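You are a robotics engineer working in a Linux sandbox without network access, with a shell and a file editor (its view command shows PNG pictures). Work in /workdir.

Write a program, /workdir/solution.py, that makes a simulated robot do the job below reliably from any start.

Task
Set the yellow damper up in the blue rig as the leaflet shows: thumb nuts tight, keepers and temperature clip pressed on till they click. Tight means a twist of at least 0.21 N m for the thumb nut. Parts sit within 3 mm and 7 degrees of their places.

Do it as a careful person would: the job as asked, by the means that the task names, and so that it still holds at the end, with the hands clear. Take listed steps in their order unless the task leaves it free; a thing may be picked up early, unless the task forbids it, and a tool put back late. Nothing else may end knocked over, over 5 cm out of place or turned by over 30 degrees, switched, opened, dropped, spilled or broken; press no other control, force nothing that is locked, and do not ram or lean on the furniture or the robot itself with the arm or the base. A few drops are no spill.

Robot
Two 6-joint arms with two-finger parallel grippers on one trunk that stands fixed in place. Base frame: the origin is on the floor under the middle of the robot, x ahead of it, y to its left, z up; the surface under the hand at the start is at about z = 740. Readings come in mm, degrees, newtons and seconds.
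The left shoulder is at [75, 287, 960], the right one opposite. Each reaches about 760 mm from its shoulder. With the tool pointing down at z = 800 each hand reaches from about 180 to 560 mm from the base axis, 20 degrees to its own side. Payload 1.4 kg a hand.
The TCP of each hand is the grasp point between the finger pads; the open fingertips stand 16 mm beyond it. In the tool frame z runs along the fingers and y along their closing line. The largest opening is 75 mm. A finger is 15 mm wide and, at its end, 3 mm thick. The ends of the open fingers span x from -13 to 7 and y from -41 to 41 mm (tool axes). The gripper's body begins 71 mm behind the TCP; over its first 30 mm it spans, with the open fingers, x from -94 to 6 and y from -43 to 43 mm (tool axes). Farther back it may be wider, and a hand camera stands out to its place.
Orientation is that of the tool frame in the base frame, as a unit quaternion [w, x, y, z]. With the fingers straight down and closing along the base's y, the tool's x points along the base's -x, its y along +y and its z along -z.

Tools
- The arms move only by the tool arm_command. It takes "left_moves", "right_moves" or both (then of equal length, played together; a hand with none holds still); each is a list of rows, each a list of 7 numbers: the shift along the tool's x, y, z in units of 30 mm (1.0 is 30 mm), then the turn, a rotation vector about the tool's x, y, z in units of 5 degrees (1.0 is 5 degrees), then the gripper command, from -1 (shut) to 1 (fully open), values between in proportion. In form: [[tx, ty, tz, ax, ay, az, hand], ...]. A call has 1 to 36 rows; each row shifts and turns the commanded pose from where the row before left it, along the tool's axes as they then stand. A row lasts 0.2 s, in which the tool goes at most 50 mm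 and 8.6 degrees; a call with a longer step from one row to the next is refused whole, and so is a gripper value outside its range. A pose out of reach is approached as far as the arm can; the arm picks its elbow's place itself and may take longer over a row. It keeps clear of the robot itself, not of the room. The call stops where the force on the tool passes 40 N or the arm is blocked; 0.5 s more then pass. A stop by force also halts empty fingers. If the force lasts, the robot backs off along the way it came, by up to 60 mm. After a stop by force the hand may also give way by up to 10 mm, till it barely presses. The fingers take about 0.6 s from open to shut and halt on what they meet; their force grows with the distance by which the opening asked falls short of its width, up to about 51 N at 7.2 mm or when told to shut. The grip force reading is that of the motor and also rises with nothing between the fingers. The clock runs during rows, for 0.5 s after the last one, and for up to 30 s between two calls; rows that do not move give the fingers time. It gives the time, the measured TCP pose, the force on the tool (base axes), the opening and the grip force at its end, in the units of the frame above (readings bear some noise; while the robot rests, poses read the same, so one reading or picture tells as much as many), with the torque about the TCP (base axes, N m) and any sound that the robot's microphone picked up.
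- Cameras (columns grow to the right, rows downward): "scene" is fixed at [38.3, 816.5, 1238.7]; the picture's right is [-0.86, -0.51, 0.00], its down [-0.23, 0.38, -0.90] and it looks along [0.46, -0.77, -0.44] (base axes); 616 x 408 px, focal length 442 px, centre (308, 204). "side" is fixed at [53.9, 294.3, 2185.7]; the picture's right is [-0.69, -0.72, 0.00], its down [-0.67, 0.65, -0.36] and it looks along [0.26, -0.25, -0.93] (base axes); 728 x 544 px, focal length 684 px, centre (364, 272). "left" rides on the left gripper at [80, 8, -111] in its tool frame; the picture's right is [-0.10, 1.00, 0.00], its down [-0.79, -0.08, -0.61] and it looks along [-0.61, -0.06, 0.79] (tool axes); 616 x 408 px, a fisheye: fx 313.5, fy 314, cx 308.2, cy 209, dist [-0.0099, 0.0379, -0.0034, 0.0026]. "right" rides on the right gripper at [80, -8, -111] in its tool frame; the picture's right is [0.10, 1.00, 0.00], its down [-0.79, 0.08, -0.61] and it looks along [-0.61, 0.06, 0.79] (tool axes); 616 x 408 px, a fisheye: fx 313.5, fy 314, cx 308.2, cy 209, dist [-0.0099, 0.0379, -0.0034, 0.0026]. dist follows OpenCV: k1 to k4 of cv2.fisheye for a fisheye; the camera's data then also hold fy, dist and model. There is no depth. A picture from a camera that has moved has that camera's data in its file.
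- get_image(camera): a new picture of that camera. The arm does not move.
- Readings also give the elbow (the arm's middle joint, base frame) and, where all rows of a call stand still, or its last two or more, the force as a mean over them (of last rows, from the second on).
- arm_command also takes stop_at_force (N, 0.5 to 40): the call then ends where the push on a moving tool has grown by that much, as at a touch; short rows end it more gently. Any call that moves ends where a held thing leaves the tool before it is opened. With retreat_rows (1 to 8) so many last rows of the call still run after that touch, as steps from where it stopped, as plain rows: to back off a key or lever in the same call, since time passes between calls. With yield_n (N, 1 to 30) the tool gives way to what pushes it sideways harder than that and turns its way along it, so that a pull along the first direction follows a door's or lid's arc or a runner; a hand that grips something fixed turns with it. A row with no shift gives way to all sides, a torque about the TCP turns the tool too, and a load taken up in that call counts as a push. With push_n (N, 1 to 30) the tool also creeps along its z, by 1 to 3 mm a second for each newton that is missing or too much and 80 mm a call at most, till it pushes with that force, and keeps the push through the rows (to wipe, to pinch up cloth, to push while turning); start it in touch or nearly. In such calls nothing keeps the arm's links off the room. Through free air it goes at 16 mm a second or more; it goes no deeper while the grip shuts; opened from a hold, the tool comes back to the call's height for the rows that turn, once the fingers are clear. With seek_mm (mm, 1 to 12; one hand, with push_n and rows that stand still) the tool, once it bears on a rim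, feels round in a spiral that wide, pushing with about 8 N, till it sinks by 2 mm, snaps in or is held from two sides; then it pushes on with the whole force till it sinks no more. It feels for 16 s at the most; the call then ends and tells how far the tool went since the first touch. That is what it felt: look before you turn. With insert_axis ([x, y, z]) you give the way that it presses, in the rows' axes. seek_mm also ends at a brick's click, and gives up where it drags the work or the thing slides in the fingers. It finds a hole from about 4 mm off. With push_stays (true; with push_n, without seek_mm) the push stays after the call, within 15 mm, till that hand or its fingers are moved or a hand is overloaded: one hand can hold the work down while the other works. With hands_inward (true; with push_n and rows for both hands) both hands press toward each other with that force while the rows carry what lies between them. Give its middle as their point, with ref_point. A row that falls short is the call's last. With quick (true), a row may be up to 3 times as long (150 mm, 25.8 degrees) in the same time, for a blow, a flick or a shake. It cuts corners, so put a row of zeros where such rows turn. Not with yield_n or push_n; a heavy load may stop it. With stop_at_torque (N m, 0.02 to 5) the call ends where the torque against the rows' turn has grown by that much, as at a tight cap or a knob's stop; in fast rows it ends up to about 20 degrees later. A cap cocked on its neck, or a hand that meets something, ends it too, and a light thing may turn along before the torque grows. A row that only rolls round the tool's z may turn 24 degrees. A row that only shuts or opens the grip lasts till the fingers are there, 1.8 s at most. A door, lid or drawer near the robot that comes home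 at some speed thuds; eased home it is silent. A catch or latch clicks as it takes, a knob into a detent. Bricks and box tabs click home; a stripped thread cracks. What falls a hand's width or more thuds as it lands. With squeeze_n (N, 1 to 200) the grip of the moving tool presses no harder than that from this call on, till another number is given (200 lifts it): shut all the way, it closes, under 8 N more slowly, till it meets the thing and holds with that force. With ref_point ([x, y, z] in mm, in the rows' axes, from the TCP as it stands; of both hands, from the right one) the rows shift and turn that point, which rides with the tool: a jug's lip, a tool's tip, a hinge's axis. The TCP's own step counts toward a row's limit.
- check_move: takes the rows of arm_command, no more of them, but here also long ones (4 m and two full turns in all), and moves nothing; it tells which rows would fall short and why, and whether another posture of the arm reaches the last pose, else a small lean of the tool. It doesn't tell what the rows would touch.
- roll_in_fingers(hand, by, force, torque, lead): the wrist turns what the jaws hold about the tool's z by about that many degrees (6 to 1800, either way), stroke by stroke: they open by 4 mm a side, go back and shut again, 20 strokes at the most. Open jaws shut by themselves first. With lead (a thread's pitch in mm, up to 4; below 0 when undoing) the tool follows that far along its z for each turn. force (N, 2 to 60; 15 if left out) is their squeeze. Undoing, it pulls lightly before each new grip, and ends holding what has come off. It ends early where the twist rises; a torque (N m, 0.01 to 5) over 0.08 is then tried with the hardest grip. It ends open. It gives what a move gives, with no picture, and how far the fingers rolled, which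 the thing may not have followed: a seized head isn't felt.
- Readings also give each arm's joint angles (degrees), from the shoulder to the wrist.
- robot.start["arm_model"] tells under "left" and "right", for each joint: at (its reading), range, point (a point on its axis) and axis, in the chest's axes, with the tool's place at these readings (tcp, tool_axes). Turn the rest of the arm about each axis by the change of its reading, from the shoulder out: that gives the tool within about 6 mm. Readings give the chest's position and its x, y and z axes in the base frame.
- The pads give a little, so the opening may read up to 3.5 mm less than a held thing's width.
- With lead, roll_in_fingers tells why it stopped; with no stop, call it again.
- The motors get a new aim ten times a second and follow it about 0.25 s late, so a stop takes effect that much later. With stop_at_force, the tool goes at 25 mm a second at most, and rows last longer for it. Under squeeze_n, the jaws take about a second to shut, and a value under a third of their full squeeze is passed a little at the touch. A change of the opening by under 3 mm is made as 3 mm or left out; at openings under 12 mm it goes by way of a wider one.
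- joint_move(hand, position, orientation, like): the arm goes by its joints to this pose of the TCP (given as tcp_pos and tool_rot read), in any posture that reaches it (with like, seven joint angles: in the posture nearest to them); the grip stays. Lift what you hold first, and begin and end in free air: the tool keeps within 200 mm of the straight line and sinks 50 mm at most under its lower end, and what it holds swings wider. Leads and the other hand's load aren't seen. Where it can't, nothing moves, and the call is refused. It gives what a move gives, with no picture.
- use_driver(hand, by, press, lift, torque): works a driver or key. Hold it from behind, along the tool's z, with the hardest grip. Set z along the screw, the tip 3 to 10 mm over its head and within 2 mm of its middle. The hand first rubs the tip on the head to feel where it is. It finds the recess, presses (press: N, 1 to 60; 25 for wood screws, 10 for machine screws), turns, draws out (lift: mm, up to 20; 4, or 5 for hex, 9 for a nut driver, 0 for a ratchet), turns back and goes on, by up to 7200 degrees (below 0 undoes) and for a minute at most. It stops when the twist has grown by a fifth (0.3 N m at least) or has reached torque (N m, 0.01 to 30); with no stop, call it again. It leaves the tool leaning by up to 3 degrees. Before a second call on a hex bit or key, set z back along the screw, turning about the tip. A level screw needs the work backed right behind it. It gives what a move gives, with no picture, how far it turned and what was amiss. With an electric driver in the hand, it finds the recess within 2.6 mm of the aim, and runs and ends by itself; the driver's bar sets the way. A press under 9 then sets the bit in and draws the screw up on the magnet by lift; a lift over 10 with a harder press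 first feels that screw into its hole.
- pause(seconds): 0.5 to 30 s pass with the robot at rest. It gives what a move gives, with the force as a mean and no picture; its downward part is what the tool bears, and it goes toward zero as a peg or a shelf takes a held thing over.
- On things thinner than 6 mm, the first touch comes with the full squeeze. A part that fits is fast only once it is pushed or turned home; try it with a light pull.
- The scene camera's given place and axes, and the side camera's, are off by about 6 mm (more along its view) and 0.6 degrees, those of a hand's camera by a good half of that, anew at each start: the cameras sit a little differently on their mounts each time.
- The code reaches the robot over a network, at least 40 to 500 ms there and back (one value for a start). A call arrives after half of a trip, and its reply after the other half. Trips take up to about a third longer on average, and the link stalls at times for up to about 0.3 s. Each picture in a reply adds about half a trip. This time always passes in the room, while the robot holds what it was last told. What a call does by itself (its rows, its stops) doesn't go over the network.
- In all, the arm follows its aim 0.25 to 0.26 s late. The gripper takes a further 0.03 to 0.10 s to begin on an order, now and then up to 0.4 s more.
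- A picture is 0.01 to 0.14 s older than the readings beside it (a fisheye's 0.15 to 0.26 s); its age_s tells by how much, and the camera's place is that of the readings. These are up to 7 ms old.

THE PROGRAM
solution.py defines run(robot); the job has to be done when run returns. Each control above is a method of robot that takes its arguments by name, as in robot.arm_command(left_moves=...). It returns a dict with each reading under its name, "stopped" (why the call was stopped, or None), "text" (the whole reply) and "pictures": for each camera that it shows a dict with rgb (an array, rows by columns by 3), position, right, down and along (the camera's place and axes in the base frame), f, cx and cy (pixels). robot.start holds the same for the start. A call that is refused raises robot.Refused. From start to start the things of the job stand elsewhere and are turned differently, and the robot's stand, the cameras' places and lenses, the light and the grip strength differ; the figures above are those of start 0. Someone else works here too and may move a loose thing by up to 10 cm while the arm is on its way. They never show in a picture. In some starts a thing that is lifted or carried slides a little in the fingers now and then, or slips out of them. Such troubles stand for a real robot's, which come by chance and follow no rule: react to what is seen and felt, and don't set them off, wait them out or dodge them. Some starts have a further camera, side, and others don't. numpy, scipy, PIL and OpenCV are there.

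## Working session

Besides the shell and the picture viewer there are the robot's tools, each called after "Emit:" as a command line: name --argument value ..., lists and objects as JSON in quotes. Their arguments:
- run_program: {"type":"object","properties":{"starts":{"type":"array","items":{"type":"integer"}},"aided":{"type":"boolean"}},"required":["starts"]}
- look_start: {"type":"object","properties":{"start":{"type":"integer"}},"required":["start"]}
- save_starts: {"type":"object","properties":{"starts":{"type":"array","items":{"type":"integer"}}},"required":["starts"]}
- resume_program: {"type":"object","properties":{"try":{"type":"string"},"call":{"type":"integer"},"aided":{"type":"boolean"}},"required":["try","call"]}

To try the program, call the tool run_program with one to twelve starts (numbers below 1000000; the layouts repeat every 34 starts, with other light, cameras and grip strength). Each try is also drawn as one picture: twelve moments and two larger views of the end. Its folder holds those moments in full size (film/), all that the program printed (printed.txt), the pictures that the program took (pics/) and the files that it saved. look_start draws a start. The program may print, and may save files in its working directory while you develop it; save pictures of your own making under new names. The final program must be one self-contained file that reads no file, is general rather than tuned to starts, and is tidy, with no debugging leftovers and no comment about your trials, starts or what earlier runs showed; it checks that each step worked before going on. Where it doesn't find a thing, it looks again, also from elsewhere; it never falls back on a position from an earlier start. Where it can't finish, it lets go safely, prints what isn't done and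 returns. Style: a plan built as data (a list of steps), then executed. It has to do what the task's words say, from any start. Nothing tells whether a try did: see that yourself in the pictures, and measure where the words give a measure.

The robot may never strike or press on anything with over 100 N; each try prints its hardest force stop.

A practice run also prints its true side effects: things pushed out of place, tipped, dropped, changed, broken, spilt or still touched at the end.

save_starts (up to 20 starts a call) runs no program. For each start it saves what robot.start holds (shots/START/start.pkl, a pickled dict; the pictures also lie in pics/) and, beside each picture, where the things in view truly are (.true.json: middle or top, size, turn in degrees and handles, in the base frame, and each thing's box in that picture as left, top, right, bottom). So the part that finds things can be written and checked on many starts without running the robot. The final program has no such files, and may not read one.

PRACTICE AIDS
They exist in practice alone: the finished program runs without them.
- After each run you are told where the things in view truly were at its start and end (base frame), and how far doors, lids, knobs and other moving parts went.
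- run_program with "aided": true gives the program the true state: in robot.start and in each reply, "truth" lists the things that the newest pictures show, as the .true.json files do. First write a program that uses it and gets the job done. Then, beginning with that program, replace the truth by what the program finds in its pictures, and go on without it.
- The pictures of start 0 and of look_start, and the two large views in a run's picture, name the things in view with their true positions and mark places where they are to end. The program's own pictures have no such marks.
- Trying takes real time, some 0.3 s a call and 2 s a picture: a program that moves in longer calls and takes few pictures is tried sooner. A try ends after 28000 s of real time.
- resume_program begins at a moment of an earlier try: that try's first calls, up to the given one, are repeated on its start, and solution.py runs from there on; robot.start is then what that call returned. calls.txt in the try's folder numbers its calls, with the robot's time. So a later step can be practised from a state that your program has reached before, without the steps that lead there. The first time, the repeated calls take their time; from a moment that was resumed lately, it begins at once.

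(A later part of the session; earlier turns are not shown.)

View /workdir/v/a.png

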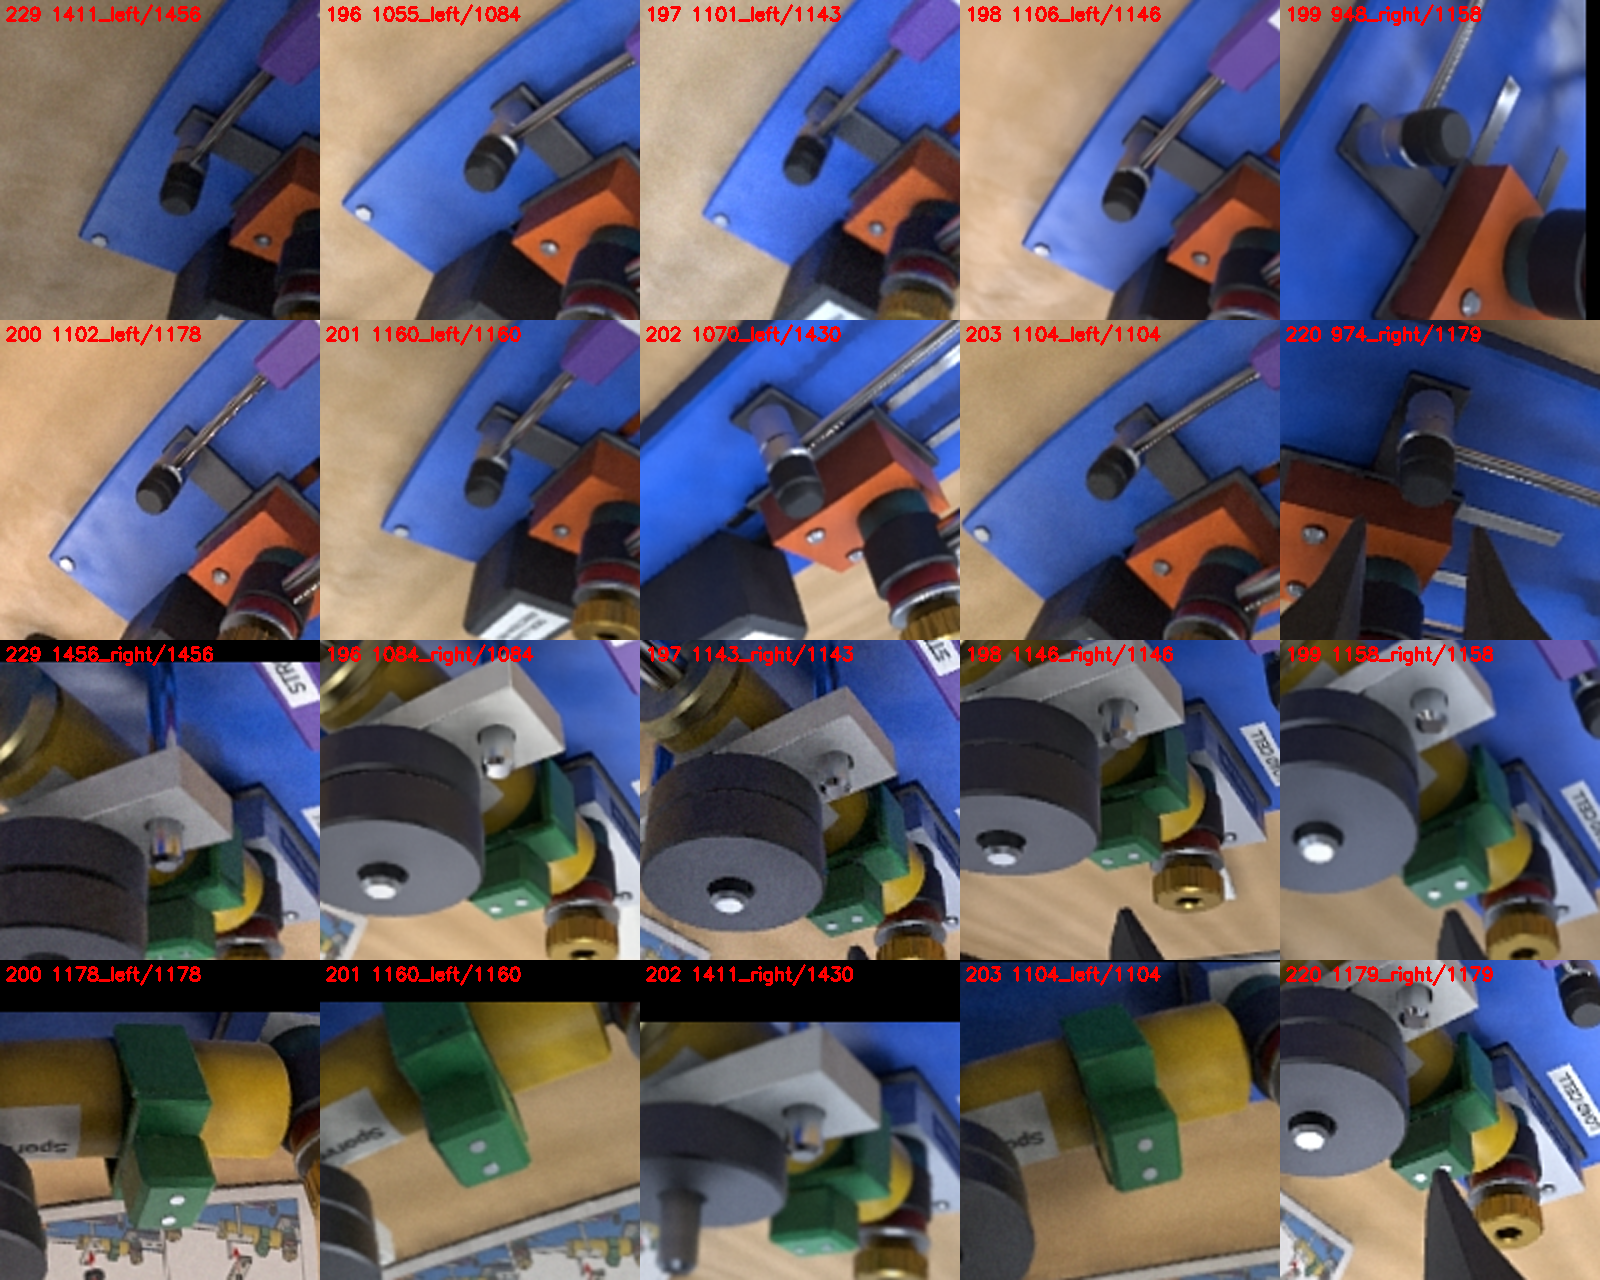

